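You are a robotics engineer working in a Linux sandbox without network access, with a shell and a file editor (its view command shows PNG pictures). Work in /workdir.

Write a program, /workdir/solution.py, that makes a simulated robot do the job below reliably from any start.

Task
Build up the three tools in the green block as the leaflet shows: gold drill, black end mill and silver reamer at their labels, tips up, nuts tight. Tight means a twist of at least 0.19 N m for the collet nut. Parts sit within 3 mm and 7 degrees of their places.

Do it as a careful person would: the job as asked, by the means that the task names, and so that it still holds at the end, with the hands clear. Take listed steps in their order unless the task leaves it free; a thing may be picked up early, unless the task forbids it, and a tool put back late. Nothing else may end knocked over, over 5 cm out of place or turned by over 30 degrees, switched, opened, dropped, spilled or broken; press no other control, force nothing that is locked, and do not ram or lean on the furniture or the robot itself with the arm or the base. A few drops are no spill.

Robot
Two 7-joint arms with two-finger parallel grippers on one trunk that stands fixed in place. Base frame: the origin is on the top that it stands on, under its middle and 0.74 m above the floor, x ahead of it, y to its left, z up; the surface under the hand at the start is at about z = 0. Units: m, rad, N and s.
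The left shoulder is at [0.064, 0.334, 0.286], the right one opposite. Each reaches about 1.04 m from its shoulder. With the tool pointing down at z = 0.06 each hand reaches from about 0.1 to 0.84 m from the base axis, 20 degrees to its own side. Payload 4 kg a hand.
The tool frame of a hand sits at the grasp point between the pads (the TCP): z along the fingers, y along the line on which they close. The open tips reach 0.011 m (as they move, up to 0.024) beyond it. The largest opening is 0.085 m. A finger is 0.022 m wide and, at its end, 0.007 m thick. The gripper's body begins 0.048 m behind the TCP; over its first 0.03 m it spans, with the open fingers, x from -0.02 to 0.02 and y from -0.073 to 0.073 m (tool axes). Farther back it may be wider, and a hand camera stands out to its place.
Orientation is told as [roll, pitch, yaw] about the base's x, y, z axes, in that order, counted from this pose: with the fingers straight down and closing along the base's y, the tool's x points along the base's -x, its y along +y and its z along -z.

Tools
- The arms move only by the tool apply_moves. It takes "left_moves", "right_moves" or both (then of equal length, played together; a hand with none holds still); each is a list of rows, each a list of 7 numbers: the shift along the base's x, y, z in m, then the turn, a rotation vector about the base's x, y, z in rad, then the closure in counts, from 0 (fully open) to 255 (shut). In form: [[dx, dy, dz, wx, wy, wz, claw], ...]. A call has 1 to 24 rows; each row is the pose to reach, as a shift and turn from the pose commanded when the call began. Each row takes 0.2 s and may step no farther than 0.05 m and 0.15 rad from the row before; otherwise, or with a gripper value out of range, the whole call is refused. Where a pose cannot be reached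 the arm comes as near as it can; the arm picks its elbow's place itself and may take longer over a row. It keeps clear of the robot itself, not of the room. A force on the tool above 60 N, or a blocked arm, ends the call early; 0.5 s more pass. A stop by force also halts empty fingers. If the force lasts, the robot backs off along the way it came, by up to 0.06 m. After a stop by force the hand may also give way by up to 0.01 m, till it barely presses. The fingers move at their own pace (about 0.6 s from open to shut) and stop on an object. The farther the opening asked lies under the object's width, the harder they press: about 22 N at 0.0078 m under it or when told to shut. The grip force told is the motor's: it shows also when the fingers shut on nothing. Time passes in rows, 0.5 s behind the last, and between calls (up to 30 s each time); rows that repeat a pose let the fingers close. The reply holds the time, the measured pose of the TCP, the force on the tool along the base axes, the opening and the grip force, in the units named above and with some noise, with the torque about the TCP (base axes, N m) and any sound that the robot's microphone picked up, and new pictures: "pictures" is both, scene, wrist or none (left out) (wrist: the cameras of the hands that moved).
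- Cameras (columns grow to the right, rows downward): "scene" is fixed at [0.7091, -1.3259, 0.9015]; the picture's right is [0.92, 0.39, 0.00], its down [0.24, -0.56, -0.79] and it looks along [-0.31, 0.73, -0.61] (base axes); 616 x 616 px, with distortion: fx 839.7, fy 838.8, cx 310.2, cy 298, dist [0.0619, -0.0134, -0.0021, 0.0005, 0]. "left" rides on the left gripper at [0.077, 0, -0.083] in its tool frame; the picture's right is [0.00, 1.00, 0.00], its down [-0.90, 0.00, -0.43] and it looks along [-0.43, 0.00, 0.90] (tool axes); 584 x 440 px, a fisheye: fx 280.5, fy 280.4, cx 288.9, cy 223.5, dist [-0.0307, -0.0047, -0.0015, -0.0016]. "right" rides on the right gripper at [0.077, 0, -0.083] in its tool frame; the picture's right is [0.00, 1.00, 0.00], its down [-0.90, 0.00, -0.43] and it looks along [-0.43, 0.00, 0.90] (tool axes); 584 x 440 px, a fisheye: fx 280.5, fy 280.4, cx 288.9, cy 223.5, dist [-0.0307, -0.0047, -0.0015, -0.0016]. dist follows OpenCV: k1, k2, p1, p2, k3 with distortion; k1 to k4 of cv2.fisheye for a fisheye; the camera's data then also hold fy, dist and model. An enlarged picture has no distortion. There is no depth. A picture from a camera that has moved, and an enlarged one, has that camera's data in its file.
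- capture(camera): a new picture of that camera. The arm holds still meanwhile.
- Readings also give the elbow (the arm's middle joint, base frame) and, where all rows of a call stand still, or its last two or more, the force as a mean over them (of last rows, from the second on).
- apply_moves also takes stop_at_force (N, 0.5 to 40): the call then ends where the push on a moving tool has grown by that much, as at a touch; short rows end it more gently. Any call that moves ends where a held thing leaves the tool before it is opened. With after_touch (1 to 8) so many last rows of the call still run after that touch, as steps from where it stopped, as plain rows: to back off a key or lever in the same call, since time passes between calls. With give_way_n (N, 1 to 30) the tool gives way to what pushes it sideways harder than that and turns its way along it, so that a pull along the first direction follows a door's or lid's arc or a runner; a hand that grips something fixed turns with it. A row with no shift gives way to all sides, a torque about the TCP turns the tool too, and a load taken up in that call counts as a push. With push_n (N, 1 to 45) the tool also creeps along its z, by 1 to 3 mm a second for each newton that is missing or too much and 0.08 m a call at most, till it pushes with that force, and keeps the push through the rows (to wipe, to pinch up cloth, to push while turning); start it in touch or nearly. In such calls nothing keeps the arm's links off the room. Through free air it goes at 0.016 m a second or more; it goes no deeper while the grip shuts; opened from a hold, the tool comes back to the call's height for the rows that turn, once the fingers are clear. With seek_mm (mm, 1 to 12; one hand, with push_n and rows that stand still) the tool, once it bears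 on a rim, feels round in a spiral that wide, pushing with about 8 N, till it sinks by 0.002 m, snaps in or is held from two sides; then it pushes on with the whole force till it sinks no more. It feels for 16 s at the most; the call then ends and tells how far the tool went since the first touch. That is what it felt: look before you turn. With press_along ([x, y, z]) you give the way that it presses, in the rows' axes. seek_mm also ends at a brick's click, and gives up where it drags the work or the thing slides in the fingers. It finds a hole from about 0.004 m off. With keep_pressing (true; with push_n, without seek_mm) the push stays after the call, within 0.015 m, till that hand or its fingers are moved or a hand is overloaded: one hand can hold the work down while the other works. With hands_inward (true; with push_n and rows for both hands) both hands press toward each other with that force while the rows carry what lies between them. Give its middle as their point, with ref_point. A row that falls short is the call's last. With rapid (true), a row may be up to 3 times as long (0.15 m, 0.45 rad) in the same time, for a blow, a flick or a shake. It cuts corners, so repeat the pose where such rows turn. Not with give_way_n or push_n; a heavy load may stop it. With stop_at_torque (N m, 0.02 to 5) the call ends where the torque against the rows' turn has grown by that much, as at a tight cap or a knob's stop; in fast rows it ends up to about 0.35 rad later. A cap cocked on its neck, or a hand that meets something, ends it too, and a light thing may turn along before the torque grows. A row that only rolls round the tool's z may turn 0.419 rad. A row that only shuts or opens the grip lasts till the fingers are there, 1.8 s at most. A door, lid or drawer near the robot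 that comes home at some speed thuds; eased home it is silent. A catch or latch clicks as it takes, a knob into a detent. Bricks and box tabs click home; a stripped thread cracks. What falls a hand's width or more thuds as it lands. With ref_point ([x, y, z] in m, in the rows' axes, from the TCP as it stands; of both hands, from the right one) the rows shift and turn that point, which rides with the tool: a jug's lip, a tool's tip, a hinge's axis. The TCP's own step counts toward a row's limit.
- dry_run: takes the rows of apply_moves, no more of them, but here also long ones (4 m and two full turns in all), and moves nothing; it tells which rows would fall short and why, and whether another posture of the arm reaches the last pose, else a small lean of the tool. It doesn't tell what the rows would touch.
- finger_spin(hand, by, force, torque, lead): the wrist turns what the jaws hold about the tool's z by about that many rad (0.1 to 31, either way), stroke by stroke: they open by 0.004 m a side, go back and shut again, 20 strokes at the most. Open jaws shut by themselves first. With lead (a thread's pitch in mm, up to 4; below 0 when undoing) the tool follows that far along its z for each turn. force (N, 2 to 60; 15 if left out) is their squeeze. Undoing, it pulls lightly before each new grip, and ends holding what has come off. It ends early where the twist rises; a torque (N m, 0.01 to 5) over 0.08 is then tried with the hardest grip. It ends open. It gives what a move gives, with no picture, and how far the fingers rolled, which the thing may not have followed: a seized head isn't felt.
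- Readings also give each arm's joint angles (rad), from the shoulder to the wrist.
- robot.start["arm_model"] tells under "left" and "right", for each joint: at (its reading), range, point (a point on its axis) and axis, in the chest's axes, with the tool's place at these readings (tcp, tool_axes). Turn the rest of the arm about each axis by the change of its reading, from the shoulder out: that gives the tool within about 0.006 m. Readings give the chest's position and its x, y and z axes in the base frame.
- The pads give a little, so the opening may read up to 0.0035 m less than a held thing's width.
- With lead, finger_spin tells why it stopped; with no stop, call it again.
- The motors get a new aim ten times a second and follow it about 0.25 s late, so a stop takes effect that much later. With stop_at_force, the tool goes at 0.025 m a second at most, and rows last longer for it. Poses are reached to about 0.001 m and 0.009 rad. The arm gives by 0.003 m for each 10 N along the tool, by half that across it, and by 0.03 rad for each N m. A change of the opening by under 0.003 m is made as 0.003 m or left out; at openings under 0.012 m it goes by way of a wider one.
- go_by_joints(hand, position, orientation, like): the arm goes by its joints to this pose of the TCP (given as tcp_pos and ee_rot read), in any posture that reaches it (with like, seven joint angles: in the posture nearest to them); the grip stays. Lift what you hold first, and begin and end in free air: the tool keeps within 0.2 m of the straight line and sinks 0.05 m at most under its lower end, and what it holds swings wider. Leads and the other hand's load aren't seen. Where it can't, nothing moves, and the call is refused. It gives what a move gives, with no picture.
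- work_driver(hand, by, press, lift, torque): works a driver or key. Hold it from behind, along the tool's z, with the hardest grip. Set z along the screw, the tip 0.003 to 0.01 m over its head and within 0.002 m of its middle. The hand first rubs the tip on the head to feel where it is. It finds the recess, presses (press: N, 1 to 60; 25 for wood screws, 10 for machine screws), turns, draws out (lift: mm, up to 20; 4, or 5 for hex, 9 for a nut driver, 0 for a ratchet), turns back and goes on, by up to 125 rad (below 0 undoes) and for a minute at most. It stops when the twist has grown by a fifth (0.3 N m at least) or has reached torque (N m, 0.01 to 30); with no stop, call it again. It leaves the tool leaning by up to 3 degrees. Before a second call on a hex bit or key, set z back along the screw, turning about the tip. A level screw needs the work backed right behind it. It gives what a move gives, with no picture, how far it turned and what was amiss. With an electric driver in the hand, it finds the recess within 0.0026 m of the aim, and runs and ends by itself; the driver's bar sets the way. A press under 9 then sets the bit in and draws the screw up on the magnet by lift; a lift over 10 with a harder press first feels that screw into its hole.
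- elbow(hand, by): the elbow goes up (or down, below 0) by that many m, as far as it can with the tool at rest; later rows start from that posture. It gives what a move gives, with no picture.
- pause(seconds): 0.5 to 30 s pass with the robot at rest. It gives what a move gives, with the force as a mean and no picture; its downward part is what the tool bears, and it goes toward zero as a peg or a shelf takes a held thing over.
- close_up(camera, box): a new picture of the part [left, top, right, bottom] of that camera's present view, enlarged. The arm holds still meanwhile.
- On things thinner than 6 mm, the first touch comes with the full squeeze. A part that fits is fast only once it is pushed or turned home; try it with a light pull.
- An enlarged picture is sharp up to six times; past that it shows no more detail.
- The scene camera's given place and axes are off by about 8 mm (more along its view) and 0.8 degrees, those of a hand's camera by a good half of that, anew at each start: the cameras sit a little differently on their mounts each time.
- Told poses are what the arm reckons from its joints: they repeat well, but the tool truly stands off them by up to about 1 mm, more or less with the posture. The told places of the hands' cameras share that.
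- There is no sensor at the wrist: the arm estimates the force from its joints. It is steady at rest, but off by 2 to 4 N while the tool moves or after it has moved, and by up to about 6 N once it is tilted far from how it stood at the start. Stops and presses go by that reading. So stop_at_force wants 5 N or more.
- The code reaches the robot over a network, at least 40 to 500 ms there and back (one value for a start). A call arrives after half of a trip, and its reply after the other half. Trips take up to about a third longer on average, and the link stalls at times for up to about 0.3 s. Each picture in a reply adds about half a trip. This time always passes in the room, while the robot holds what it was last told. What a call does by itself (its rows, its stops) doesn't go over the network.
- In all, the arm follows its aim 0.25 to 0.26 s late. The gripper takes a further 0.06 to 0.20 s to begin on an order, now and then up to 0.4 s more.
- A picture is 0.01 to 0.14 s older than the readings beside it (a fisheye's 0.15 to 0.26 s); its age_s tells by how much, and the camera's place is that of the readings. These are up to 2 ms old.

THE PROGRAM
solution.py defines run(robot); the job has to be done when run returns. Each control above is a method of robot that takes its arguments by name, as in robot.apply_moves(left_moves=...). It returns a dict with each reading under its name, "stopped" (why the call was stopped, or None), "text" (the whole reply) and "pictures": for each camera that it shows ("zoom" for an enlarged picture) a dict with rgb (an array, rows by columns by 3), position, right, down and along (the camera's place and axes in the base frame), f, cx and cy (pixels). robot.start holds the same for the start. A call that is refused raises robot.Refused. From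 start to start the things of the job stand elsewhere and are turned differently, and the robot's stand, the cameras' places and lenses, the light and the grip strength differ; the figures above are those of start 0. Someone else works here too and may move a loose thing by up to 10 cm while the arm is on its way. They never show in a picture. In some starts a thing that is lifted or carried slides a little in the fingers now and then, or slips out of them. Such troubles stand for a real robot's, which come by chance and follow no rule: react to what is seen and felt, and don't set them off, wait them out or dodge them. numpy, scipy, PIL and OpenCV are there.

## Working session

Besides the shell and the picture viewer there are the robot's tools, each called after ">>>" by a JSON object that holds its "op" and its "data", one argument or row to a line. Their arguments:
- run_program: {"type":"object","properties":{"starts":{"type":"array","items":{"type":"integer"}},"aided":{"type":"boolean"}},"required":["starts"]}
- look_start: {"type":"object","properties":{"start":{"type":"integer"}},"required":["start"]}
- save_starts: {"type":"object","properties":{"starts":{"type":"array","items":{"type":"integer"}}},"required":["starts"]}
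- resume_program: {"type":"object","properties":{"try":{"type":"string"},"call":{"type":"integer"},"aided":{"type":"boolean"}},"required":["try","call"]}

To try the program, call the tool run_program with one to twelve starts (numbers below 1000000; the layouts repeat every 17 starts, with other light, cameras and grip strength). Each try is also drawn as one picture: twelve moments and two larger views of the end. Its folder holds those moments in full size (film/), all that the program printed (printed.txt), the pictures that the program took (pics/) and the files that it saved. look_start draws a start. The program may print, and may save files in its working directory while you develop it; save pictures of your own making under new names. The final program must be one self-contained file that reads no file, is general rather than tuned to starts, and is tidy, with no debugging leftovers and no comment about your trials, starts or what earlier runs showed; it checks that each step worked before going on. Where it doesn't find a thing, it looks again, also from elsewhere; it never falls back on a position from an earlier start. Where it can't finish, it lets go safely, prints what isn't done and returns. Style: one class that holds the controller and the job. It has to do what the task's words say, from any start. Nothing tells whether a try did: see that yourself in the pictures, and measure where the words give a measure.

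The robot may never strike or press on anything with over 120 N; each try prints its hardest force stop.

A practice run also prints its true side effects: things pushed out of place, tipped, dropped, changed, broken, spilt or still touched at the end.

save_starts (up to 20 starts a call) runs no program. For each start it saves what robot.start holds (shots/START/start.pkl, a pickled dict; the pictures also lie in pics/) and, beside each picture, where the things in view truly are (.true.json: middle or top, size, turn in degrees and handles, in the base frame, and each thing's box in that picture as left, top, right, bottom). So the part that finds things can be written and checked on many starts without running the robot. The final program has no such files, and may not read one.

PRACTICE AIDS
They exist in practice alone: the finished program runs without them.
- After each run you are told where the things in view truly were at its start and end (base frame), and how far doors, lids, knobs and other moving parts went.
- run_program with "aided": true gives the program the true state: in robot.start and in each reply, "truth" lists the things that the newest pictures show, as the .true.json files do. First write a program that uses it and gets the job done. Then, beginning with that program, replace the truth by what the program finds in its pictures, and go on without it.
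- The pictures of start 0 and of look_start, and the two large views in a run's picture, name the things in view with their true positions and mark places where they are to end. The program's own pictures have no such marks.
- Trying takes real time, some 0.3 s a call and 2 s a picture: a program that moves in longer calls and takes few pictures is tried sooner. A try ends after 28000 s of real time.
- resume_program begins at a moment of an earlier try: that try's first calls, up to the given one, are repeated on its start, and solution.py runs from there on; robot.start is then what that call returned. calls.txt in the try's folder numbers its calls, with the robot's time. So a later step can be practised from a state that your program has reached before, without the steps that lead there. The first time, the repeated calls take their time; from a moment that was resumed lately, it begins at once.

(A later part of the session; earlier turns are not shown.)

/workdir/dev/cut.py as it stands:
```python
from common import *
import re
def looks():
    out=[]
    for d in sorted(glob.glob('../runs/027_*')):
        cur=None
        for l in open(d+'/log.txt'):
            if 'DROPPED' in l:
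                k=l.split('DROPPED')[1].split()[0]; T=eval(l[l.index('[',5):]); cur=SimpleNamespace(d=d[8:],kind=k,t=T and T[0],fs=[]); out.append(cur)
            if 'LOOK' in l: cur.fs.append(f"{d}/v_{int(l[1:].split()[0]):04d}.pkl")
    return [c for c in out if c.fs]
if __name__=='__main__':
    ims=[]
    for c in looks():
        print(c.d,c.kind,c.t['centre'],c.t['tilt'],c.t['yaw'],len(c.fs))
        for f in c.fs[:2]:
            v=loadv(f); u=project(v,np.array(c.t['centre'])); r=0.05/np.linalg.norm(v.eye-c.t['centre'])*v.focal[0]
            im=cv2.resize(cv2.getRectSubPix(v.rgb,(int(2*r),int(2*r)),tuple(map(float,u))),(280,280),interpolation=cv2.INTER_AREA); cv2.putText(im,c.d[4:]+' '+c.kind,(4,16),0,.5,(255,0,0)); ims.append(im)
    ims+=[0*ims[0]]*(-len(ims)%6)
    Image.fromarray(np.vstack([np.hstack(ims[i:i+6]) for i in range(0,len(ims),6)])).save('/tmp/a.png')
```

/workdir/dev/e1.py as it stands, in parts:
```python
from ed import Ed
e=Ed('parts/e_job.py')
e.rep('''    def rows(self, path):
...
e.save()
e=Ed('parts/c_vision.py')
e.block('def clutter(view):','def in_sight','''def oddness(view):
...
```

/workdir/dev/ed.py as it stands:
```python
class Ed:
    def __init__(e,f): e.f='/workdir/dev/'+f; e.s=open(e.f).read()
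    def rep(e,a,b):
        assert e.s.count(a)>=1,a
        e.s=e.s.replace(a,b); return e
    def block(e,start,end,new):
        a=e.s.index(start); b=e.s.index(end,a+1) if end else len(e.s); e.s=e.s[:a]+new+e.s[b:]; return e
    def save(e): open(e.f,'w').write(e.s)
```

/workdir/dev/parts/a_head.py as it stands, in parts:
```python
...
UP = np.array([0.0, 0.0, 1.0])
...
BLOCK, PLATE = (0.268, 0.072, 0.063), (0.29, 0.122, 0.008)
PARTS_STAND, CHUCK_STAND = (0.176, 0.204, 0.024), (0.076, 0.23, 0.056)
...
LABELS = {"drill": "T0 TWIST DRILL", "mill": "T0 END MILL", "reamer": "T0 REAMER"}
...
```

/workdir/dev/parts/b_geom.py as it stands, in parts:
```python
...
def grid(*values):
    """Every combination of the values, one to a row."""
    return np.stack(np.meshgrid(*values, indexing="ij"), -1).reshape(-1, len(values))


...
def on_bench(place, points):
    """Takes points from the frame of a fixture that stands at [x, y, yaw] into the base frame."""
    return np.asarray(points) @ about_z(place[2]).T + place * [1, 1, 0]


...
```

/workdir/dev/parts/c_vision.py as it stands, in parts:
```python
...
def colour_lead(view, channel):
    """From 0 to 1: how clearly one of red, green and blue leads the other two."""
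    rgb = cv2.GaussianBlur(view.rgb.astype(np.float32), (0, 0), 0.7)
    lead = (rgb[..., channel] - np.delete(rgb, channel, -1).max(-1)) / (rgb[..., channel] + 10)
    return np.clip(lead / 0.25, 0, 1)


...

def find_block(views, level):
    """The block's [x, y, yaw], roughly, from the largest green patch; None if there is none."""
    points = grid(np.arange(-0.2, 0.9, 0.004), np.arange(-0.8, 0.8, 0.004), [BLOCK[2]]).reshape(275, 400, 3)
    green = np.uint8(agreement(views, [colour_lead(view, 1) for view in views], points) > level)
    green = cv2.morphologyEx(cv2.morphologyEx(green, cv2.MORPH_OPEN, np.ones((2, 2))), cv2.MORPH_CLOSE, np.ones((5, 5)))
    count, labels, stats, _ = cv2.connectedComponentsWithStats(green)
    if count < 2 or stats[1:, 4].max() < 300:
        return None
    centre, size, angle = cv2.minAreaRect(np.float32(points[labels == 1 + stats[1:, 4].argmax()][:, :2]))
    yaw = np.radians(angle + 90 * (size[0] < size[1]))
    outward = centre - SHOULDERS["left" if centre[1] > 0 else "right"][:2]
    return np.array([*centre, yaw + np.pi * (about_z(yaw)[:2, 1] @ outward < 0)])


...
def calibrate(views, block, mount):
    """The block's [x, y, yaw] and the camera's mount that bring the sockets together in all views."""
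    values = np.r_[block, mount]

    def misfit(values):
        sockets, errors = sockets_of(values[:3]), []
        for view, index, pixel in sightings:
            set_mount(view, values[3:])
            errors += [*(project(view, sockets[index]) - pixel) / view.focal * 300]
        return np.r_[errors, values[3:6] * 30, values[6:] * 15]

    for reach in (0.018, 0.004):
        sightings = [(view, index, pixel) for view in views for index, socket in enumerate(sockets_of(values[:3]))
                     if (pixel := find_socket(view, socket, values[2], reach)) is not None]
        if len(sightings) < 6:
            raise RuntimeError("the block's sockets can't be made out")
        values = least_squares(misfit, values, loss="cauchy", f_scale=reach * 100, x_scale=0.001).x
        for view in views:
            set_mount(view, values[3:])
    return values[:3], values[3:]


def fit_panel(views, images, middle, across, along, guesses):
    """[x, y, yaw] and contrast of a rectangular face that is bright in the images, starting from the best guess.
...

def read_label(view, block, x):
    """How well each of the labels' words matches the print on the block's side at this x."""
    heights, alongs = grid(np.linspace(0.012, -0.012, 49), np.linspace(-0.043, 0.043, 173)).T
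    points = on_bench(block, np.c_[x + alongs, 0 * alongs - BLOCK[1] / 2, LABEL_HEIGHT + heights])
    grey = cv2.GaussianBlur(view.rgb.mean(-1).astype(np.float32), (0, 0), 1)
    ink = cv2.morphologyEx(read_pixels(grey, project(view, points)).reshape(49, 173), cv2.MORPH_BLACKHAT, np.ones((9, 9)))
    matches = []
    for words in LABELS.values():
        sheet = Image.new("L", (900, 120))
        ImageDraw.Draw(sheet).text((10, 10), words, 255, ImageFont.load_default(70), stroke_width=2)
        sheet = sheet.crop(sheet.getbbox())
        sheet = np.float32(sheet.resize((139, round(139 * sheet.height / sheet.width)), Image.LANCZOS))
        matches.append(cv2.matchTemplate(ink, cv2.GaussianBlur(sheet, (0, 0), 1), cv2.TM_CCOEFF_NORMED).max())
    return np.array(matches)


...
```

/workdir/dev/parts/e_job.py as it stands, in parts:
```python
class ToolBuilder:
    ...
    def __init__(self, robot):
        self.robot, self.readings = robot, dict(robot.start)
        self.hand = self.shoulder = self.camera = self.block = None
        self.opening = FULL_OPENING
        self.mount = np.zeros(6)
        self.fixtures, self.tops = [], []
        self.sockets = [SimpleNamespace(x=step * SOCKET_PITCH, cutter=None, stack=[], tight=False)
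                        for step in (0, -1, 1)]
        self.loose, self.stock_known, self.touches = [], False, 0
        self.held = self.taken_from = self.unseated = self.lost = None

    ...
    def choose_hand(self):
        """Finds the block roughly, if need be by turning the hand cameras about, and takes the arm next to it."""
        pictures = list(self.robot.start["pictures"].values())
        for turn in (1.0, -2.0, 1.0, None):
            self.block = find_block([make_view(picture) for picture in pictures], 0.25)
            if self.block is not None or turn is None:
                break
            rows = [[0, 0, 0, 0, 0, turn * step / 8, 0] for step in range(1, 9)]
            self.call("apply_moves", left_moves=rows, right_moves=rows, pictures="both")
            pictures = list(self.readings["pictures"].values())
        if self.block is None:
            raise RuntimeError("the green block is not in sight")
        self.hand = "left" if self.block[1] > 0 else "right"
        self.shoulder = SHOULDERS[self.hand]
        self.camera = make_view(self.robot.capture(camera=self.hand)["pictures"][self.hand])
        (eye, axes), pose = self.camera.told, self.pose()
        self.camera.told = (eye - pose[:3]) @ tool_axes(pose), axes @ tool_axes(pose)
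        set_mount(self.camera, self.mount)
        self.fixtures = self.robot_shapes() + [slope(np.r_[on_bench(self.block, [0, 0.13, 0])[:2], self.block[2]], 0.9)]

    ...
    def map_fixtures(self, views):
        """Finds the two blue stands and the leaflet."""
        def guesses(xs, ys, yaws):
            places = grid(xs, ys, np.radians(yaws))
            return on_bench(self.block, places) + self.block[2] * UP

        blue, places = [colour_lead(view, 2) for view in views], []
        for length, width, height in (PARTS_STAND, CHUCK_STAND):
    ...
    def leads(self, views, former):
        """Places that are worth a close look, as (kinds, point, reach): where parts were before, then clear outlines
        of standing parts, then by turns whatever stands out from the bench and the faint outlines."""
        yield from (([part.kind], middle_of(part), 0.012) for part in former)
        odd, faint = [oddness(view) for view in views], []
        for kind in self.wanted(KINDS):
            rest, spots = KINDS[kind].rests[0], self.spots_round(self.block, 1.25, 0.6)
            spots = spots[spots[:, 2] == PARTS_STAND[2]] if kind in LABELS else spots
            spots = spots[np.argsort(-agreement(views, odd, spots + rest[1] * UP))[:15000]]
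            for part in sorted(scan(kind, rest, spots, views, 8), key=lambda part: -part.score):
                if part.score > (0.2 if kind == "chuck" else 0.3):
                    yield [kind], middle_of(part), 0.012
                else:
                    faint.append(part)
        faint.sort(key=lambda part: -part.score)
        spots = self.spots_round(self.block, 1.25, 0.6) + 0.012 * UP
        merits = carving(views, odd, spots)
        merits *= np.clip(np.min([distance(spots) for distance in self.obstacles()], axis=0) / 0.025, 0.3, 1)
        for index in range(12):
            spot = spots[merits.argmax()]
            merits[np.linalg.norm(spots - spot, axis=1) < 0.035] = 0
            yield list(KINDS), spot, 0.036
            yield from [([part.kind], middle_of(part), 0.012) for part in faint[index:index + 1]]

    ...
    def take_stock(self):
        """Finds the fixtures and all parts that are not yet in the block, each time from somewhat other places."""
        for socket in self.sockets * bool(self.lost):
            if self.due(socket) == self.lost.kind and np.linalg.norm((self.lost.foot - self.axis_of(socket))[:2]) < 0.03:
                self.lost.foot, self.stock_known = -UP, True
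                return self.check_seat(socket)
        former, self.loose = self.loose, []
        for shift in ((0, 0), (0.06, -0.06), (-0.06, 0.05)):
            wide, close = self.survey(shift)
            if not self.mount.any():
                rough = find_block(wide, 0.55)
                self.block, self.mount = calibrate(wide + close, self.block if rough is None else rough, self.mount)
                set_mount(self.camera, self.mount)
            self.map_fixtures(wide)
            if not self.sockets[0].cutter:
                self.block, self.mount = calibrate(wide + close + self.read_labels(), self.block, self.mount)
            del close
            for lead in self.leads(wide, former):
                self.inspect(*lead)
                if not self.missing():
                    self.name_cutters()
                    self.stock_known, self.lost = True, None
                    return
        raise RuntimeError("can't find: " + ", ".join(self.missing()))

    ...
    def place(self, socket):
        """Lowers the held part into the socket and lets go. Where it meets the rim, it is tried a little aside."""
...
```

```bash
cd /workdir/dev && cat > e3.py <<'E'
from ed import Ed
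e=Ed('parts/c_vision.py')
e.rep("def find_block(views, level):","def find_block(views):")
e.rep("for view in views], points) > level)","for view in views], points) > 0.25)")
e.rep("    for reach in (0.018, 0.004):","    for reach in (0.024, 0.004):")
e.rep('''def read_label(''','''def places_round(place, xs, ys, degrees):
    """Every [x, y, yaw] with these shifts and turns from a fixture's place, in its own frame."""
    return on_bench(place, grid(xs, ys, np.radians(degrees))) + place[2] * UP


def fit_block(views, rough):
    """The block's [x, y, yaw] by the outline of its green top."""
    guesses = places_round(rough, np.arange(-0.12, 0.13, 0.015), np.arange(-0.06, 0.07, 0.015), np.arange(-20, 21, 5))
    length, width, height = np.diag(BLOCK)
    return fit_panel(views, [colour_lead(view, 1) for view in views], height, length / 2, width / 2, guesses)[0]


def read_label(''')
e.save()
e=Ed('parts/e_job.py')
e.rep("for picture in pictures], 0.25)","for picture in pictures])")
e.rep('''        def guesses(xs, ys, yaws):
            places = grid(xs, ys, np.radians(yaws))
            return on_bench(self.block, places) + self.block[2] * UP

''','''        guesses = partial(places_round, self.block)
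''')
e.rep('''        for shift in ((0, 0), (0.06, -0.06), (-0.06, 0.05)):
''','''        for shift in islice(self.survey_shifts, 3):
''')
e.rep('''                rough = find_block(wide, 0.55)
                self.block, self.mount = calibrate(wide + close, self.block if rough is None else rough, self.mount)
''','''                self.block = fit_block(wide, self.block)
                self.block, self.mount = calibrate(wide + close, self.block, self.mount)
''')
e.rep("        self.fixtures, self.tops = [], []\n","        self.fixtures, self.tops = [], []\n        self.survey_shifts = cycle([(0, 0), (0.05, -0.05), (-0.05, 0.04), (0, -0.03)])\n")
e.rep("spots = spots[spots[:, 2] == PARTS_STAND[2]] if kind in LABELS else spots","spots = spots[spots[:, 2] == PARTS_STAND[2]] if kind in LABELS and not self.lost else spots")
e.save()
E
python3 e3.py; sed -i "s#runs/027_\*#runs/02[78]_*#; s/for c in looks():/for c in [c for c in looks() if c.d[2]=='8' and c.kind!='drill']:/" cut.py; python3 cut.py
```

```text
028_start0 reamer [0.539, -0.386, 0.005] 90 17.0 3
028_start0 mill [0.232, -0.081, 0.005] 90 -124.0 3
028_start1 reamer [0.472, -0.41, 0.005] 90 98.0 3
028_start1 mill [0.311, -0.403, 0.005] 90 31.0 3
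028_start14 reamer [0.34, -0.097, 0.005] 90 -3.0 3
028_start14 mill [0.428, -0.467, 0.029] 90 -78.0 3
028_start7 mill [0.501, 0.332, 0.005] 90 101.0 3
028_start7 reamer [0.434, 0.153, 0.005] 90 -46.0 3
028_start8 reamer [0.546, -0.381, 0.005] 90 -162.0 3
028_start8 mill [0.118, -0.178, 0.005] 90 -125.0 3
```

View /tmp/a.png

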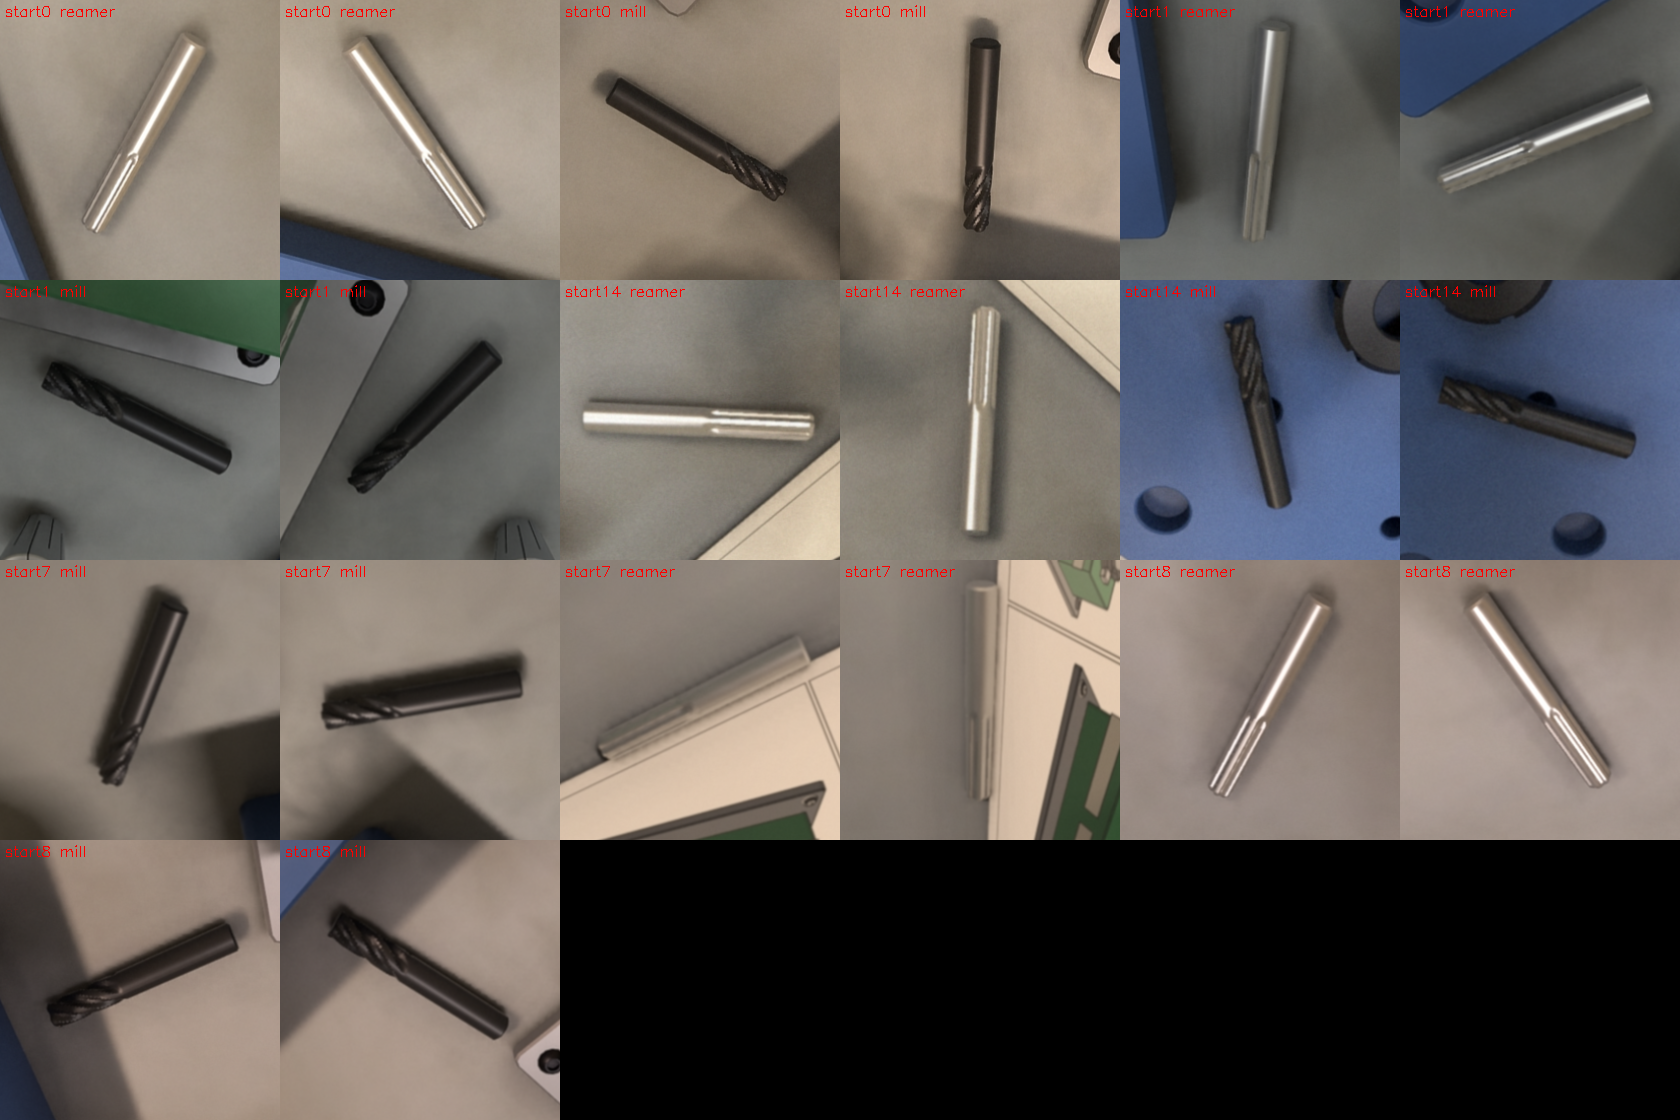

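```bash
cd /workdir; cat build.sh; cat dev/cfg.py; wc -l dev/parts/*; cat dev/parts/a_head.py dev/parts/b_geom.py
```

```text
#!/bin/bash
cd /workdir
if [ "$1" = final ]; then cat dev/parts/[a-e]_*.py > solution.py; else cat dev/parts/[a-e]_*.py dev/parts/z_dev.py > solution.py; fi
python3 -c "import ast;ast.parse(open('solution.py').read())" && wc -l solution.py
KEEP=1
LIMIT=2500
def EXP(J,G):
    np=G['np']; log=G['log']; SPY=G['SPY']; NAME=G['NAME']; rnd=np.random.default_rng(SPY.n)
    for part in [p for p in J.loose if p.kind in G['LABELS']]:
        try:
            if not J.take(part,J.sockets[0]): continue
            spots=J.spots_round(G['on_bench'](J.block,[0,0,0]),.7,.26); spots=spots[np.min([d(spots+.05*G['UP']) for d in J.obstacles()],0)>.045]
            for _ in range(30):
                if J.travel(np.r_[spots[rnd.integers(len(spots))][:2],.19,0,rnd.choice([-.5,.5]),rnd.uniform(-3,3)]): break
            J.follow(J.line_to(G['raised'](J.pose(),-.06)),stop_at_force=9)
            k=part.kind; J.held=None; J.grip(0.05); J.back_off(); J.robot.pause(seconds=3)
            J.robot.capture(camera=J.hand)
            T=[t for t in SPY.truth if NAME.get(t['name'])==k]
            log('DROPPED',k,T)
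            if T:
                V=[]
                for _ in range(3):
                    v=J.look_at(np.array(T[0]['centre']),.086,earlier=V)
                    if v: V.append(v); log('LOOK',k,T[0]['centre'])
        except RuntimeError as e: log('ERR',e); J.back_off()
    J.map_fixtures(J.survey((0,0))[0])
STATES={}
   76 dev/parts/a_head.py
  141 dev/parts/b_geom.py
  281 dev/parts/c_vision.py
  125 dev/parts/d_find.py
  799 dev/parts/e_job.py
  129 dev/parts/z_dev.py
 1551 total
"""Builds up a drill, an end mill and a reamer in the green block: chucks, then collets, then cutters, then nuts.

The hand camera surveys the bench and is calibrated on the block's sockets. Parts are found by fitting their
outlines to the pictures. Each part is looked at before it is taken, in the hand, and once it is in its place.
"""
from collections import Counter
from contextlib import suppress
from copy import copy
from functools import lru_cache, partial
from itertools import cycle, islice, permutations
from types import SimpleNamespace

import cv2
import numpy as np
from PIL import Image, ImageDraw, ImageFont
from scipy.optimize import least_squares
from scipy.spatial.transform import Rotation

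UP = np.array([0.0, 0.0, 1.0])

# The robot. A pose is [x, y, z, roll, pitch, yaw], as the robot tells it.
FINGERS_DOWN = np.diag([-1.0, 1.0, -1.0])
SHOULDERS = {"left": np.array([0.06, 0.33, 0.286]), "right": np.array([0.06, -0.33, 0.286])}
UPPER_ARM, FOREARM, WRIST_TO_TCP = 0.421, 0.3145, 0.3095
JOINT_RANGES = np.array([[-2.8, -1.0, 0.5, -1.9, 0.15, -2.85], [2.8, 2.0, 2.51, 1.9, 1.92, 2.85]])
JOINT_SWEEPS = np.array([0.5, 0.5, 0.4, 0.25, 0.35, 0.1])  # about how far each radian moves the hand
FULL_OPENING, METRES_PER_COUNT = 0.0853, 0.000336
PALM_DEPTH = 0.048
CAMERA_PLACE = np.array([0.077, 0.0, -0.083])
CLEAR_SIGHT = np.array([-0.259, 0.0, 0.966])  # from the camera, past the finger tips
TRAVEL_HEIGHT = 0.115  # above every part that stands on the bench
PLAY = 0.011  # by how much the fingers open wider than a part
SLIDE = 0.013  # by how much a part may sink between the pads
MOST_LEAN = 1.25  # of a hand that takes or places a part
HEADINGS = np.radians(np.arange(0, 360, 10))

# The fixtures. The block's x runs along its row of sockets, with the labels on the side of -y.
BLOCK, PLATE = (0.268, 0.072, 0.063), (0.29, 0.122, 0.008)
PARTS_STAND, CHUCK_STAND = (0.176, 0.204, 0.024), (0.076, 0.23, 0.056)
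LEAFLET = (0.42, 0.138, 0.265)
SOCKET_PITCH, SOCKET_RADIUS, KEY_HEIGHT = 0.095, 0.0172, 0.008
LABEL_HEIGHT = 0.040
LABELS = {"drill": "T0 TWIST DRILL", "mill": "T0 END MILL", "reamer": "T0 REAMER"}
CUTTER_HOLE = 0.018
THREAD_PITCH, THREAD_LENGTH, TIGHT = 0.0015, 0.006, 0.19

# Where the survey looks from: x and y in the block's frame, x away from the arm, and the turn of the wrist.
STATIONS = [(0.4, 0.08, -40), (0.44, 0.0, -110), (0.25, -0.12, -130), (0.1, 0.08, -50), (0.02, -0.02, 20),
            (-0.12, 0.08, 70), (-0.28, -0.06, 110), (-0.33, 0.1, 40)]

# The parts, all round.
#   profile: (height, radius) from the foot up and over the top face
#   rests:   (tilt, height of the middle) of the ways it can rest on a flat top
#   grips:   the height on it that the pads take when it stands, and when it lies
#   depths:  how far behind the finger tips that height may lie
#   seat:    the height of its foot when it is in place; rim: the top of what it is set into
KINDS = {
    "chuck": SimpleNamespace(
        profile=[(0, 0.009), (0.048, 0.0159), (0.048, 0.023), (0.064, 0.023), (0.064, 0.015), (0.084, 0.015),
                 (0.084, 0.016), (0.098, 0.016), (0.098, 0.0125)],
        rests=[(0, 0.049), (1.274, 0.0218), (1.571, 0.023)], grips=(0.091, 0.056), depths=(0.02, 0.015, 0.011, 0.006),
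        seat=0.014, rim=0.061),
    "collet": SimpleNamespace(
        profile=[(0, 0.009), (0.027, 0.0125), (0.0305, 0.0125), (0.0305, 0.0087), (0.035, 0.0087), (0.035, 0.0055)],
        rests=[(0, 0.0175), (1.44, 0.0111)], grips=(0.0285, 0.0285), depths=(0.008, 0.005, 0.002),
        seat=0.088, rim=0.112),
    "nut": SimpleNamespace(
        profile=[(0, 0.0165), (0, 0.021), (0.022, 0.021), (0.022, 0.0098)],
        rests=[(0, 0.011), (1.571, 0.021), (3.141, 0.011)], grips=(0.014, 0.011), depths=(0.011, 0.007, 0.003, 0),
        seat=0.108, rim=0.078),
    **{name: SimpleNamespace(
        profile=[(0, 0.005), (length, 0.005)],
        rests=[(0, length / 2 - CUTTER_HOLE), (1.571, 0.005)], grips=(0.056, 0.056),
        depths=(0.01, 0.0035, -0.0015, -0.004, -0.006), seat=0.088, rim=0.123)
       for name, length in (("drill", 0.076), ("mill", 0.070), ("reamer", 0.080))},
}


# ---------------------------------------------------------------- geometry

def unit(v):
    return v / (np.linalg.norm(v, axis=-1, keepdims=True) + 1e-12)


def wrap(angle, period=2 * np.pi):
    return (angle + period / 2) % period - period / 2


def grid(*values):
    """Every combination of the values, one to a row."""
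    return np.stack(np.meshgrid(*values, indexing="ij"), -1).reshape(-1, len(values))


def about_z(angle):
    return Rotation.from_rotvec(np.multiply.outer(angle, UP)).as_matrix()


def about_y(angle):
    return Rotation.from_rotvec(np.multiply.outer(angle, [0, 1, 0])).as_matrix()


def frame_along(axis, towards=(0.6, 0.8, 1e-3)):
    """Axes, as columns, with z along the axis and x as near to the other direction as can be."""
    y = unit(np.cross(axis, towards) + 1e-9)
    return np.stack([np.cross(y, axis), y, np.broadcast_to(axis, y.shape)], -1)


def on_bench(place, points):
    """Takes points from the frame of a fixture that stands at [x, y, yaw] into the base frame."""
    return np.asarray(points) @ about_z(place[2]).T + place * [1, 1, 0]


def tool_axes(poses):
    return Rotation.from_euler("xyz", np.asarray(poses)[..., 3:]).as_matrix() @ FINGERS_DOWN


def poses_holding(point, target, angles):
    """Poses with these [roll, pitch, yaw] that bring a point of the tool frame onto the target."""
    poses = np.concatenate([np.zeros_like(angles), angles], -1)
    poses[..., :3] = target - (tool_axes(poses) @ np.asarray(point)[..., None])[..., 0]
    return poses


def raised(poses, height):
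    """Poses that are so much higher, by the way that runs along the pads."""
    across = tool_axes(poses)[..., 1]
    way = (UP - across * across[..., 2:]) / (1 - across[..., 2:] ** 2)
    return poses + np.asarray(height)[..., None] * np.concatenate([way, 0 * way], -1)


def tip_reach(opening):
    """How far the finger tips stand beyond the TCP: the fingers swing on links."""
    return np.sqrt(0.0572 ** 2 - (opening / 2 - 0.005) ** 2) - 0.033


def hand_spheres(opening):
    """Rows of [x, y, z, radius] in the tool frame that fill the gripper, its camera and the wrist."""
    y, z = opening / 2, tip_reach(opening)
    finger = [(x, y + dy, z - 0.001, 0.001) for x in (-0.010, 0.010) for dy in (0.001, 0.006)]
    finger += [(x, y + 0.004, z - dz, 0.0045) for x in (-0.007, 0, 0.007) for dz in (0.0045, 0.013)]
    finger += [(x, y + 0.007, z - dz, 0.008) for x in (-0.004, 0.004) for dz in (0.023, 0.034)]
    knuckle = np.array([(0, y + 0.014, z - 0.051, 0.018), (0, 0.046 + 0.3 * y, -0.075, 0.019)])
    finger = np.vstack([finger, knuckle, knuckle.mean(0)])
    body = [(0, -0.016, -0.076, 0.028), (0, 0.016, -0.076, 0.028), (-0.038, 0, -0.1, 0.022),
            (0.081, 0, -0.099, 0.022), (0.052, 0, -0.11, 0.02), (0, 0, -0.11, 0.041), (0, 0, -0.14, 0.043)]
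    body += [(0.055, side, -0.151, 0.025) for side in (-0.027, 0, 0.027)]
    body += [(0, 0, -back, 0.048) for back in (0.175, 0.21, 0.245, 0.28, 0.315)]
    return np.vstack([finger, finger * [1, -1, 1, 1], body])


def sphere_centres(spheres, poses):
    return poses[..., None, :3] + spheres[:, :3] @ np.swapaxes(tool_axes(poses), -1, -2)


def lowest(spheres, poses):
    return (sphere_centres(spheres, poses)[..., 2] - spheres[:, 3]).min(-1)


def box(centre, axes, size):
    """Distance function of a box whose edges lie along the columns of axes."""
    def distance(points):
        beyond = np.abs((points - centre) @ axes) - np.asarray(size) / 2
        return np.linalg.norm(np.maximum(beyond, 0), axis=-1) + np.minimum(beyond.max(-1), 0)
    return distance


def slab(place, size):
    """Distance function of a box that stands on the bench at [x, y, yaw]."""
    return box(on_bench(place, size[2] / 2 * UP), about_z(place[2]), size)


def slope(place, width):
    """Distance function of the leaning leaflet, with its front edge at [x, y, yaw], and of what is behind it."""
    face = np.array(LEAFLET) * [0, 1, 1]
    axes = frame_along(unit(face), (1, 0, 0))
    return box(on_bench(place, face / 2 + 0.1 * axes[:, 1]), about_z(place[2]) @ axes,
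               [width, 0.21, np.linalg.norm(face) + 0.01])


def cylinder(start, end, radius):
    """Distance function of a cylinder with flat ends."""
    start, end = np.asarray(start, float), np.asarray(end, float)

    def distance(points):
        offset = points - (start + end) / 2
        along = offset @ unit(end - start)
        out = np.sqrt(np.maximum((offset ** 2).sum(-1) - along ** 2, 0)) - radius
        past = np.abs(along) - np.linalg.norm(end - start) / 2
        return np.hypot(np.maximum(out, 0), np.maximum(past, 0)) + np.minimum(np.maximum(out, past), 0)
    return distance


def joints_of(shoulder, poses):
    """The arm with its elbow up and its third joint at 0: the other six angles, as the left arm counts them."""
    axes = tool_axes(poses)
    x, y, z = np.moveaxis(poses[..., :3] - WRIST_TO_TCP * axes[..., 2] - shoulder, -1, 0)
    bend = np.arccos(np.clip((x * x + y * y + z * z - UPPER_ARM ** 2 - FOREARM ** 2) / (2 * UPPER_ARM * FOREARM), -1, 1))
    lean = np.arctan2(np.hypot(x, y), z) - np.arctan2(FOREARM * np.sin(bend), UPPER_ARM + FOREARM * np.cos(bend))
    bearing = np.arctan2(y, x)
    hand = np.swapaxes(about_z(bearing) @ about_y(lean + bend), -1, -2) @ axes
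    return np.stack([-bearing, lean, bend, np.arctan2(hand[..., 1, 2], hand[..., 0, 2]),
                     np.arccos(hand[..., 2, 2].clip(-1, 1)), np.arctan2(-hand[..., 2, 1], hand[..., 2, 0])], -1)


def poses_of(shoulder, joints):
    """The poses of the tool for such angles, and the places of the elbow."""
    upper_arm = about_z(-joints[..., 0]) @ about_y(joints[..., 1])
    forearm = upper_arm @ about_y(joints[..., 2])
    axes = forearm @ about_z(joints[..., 3]) @ about_y(joints[..., 4]) @ about_z(joints[..., 5] + np.pi)
    elbows = shoulder + UPPER_ARM * upper_arm[..., 2]
    places = elbows + FOREARM * forearm[..., 2] + WRIST_TO_TCP * axes[..., 2]
    return np.concatenate([places, Rotation.from_matrix(axes @ FINGERS_DOWN).as_euler("xyz")], -1), elbows


def room_of(joints):
    """How far the joints are from the ends of their working range, in about the metres that this is worth."""
    return (np.minimum(joints - JOINT_RANGES[0], JOINT_RANGES[1] - joints) * [0.3, 0.3, 0.3, 0.1, 0.1, 0.1]).min(-1)
```

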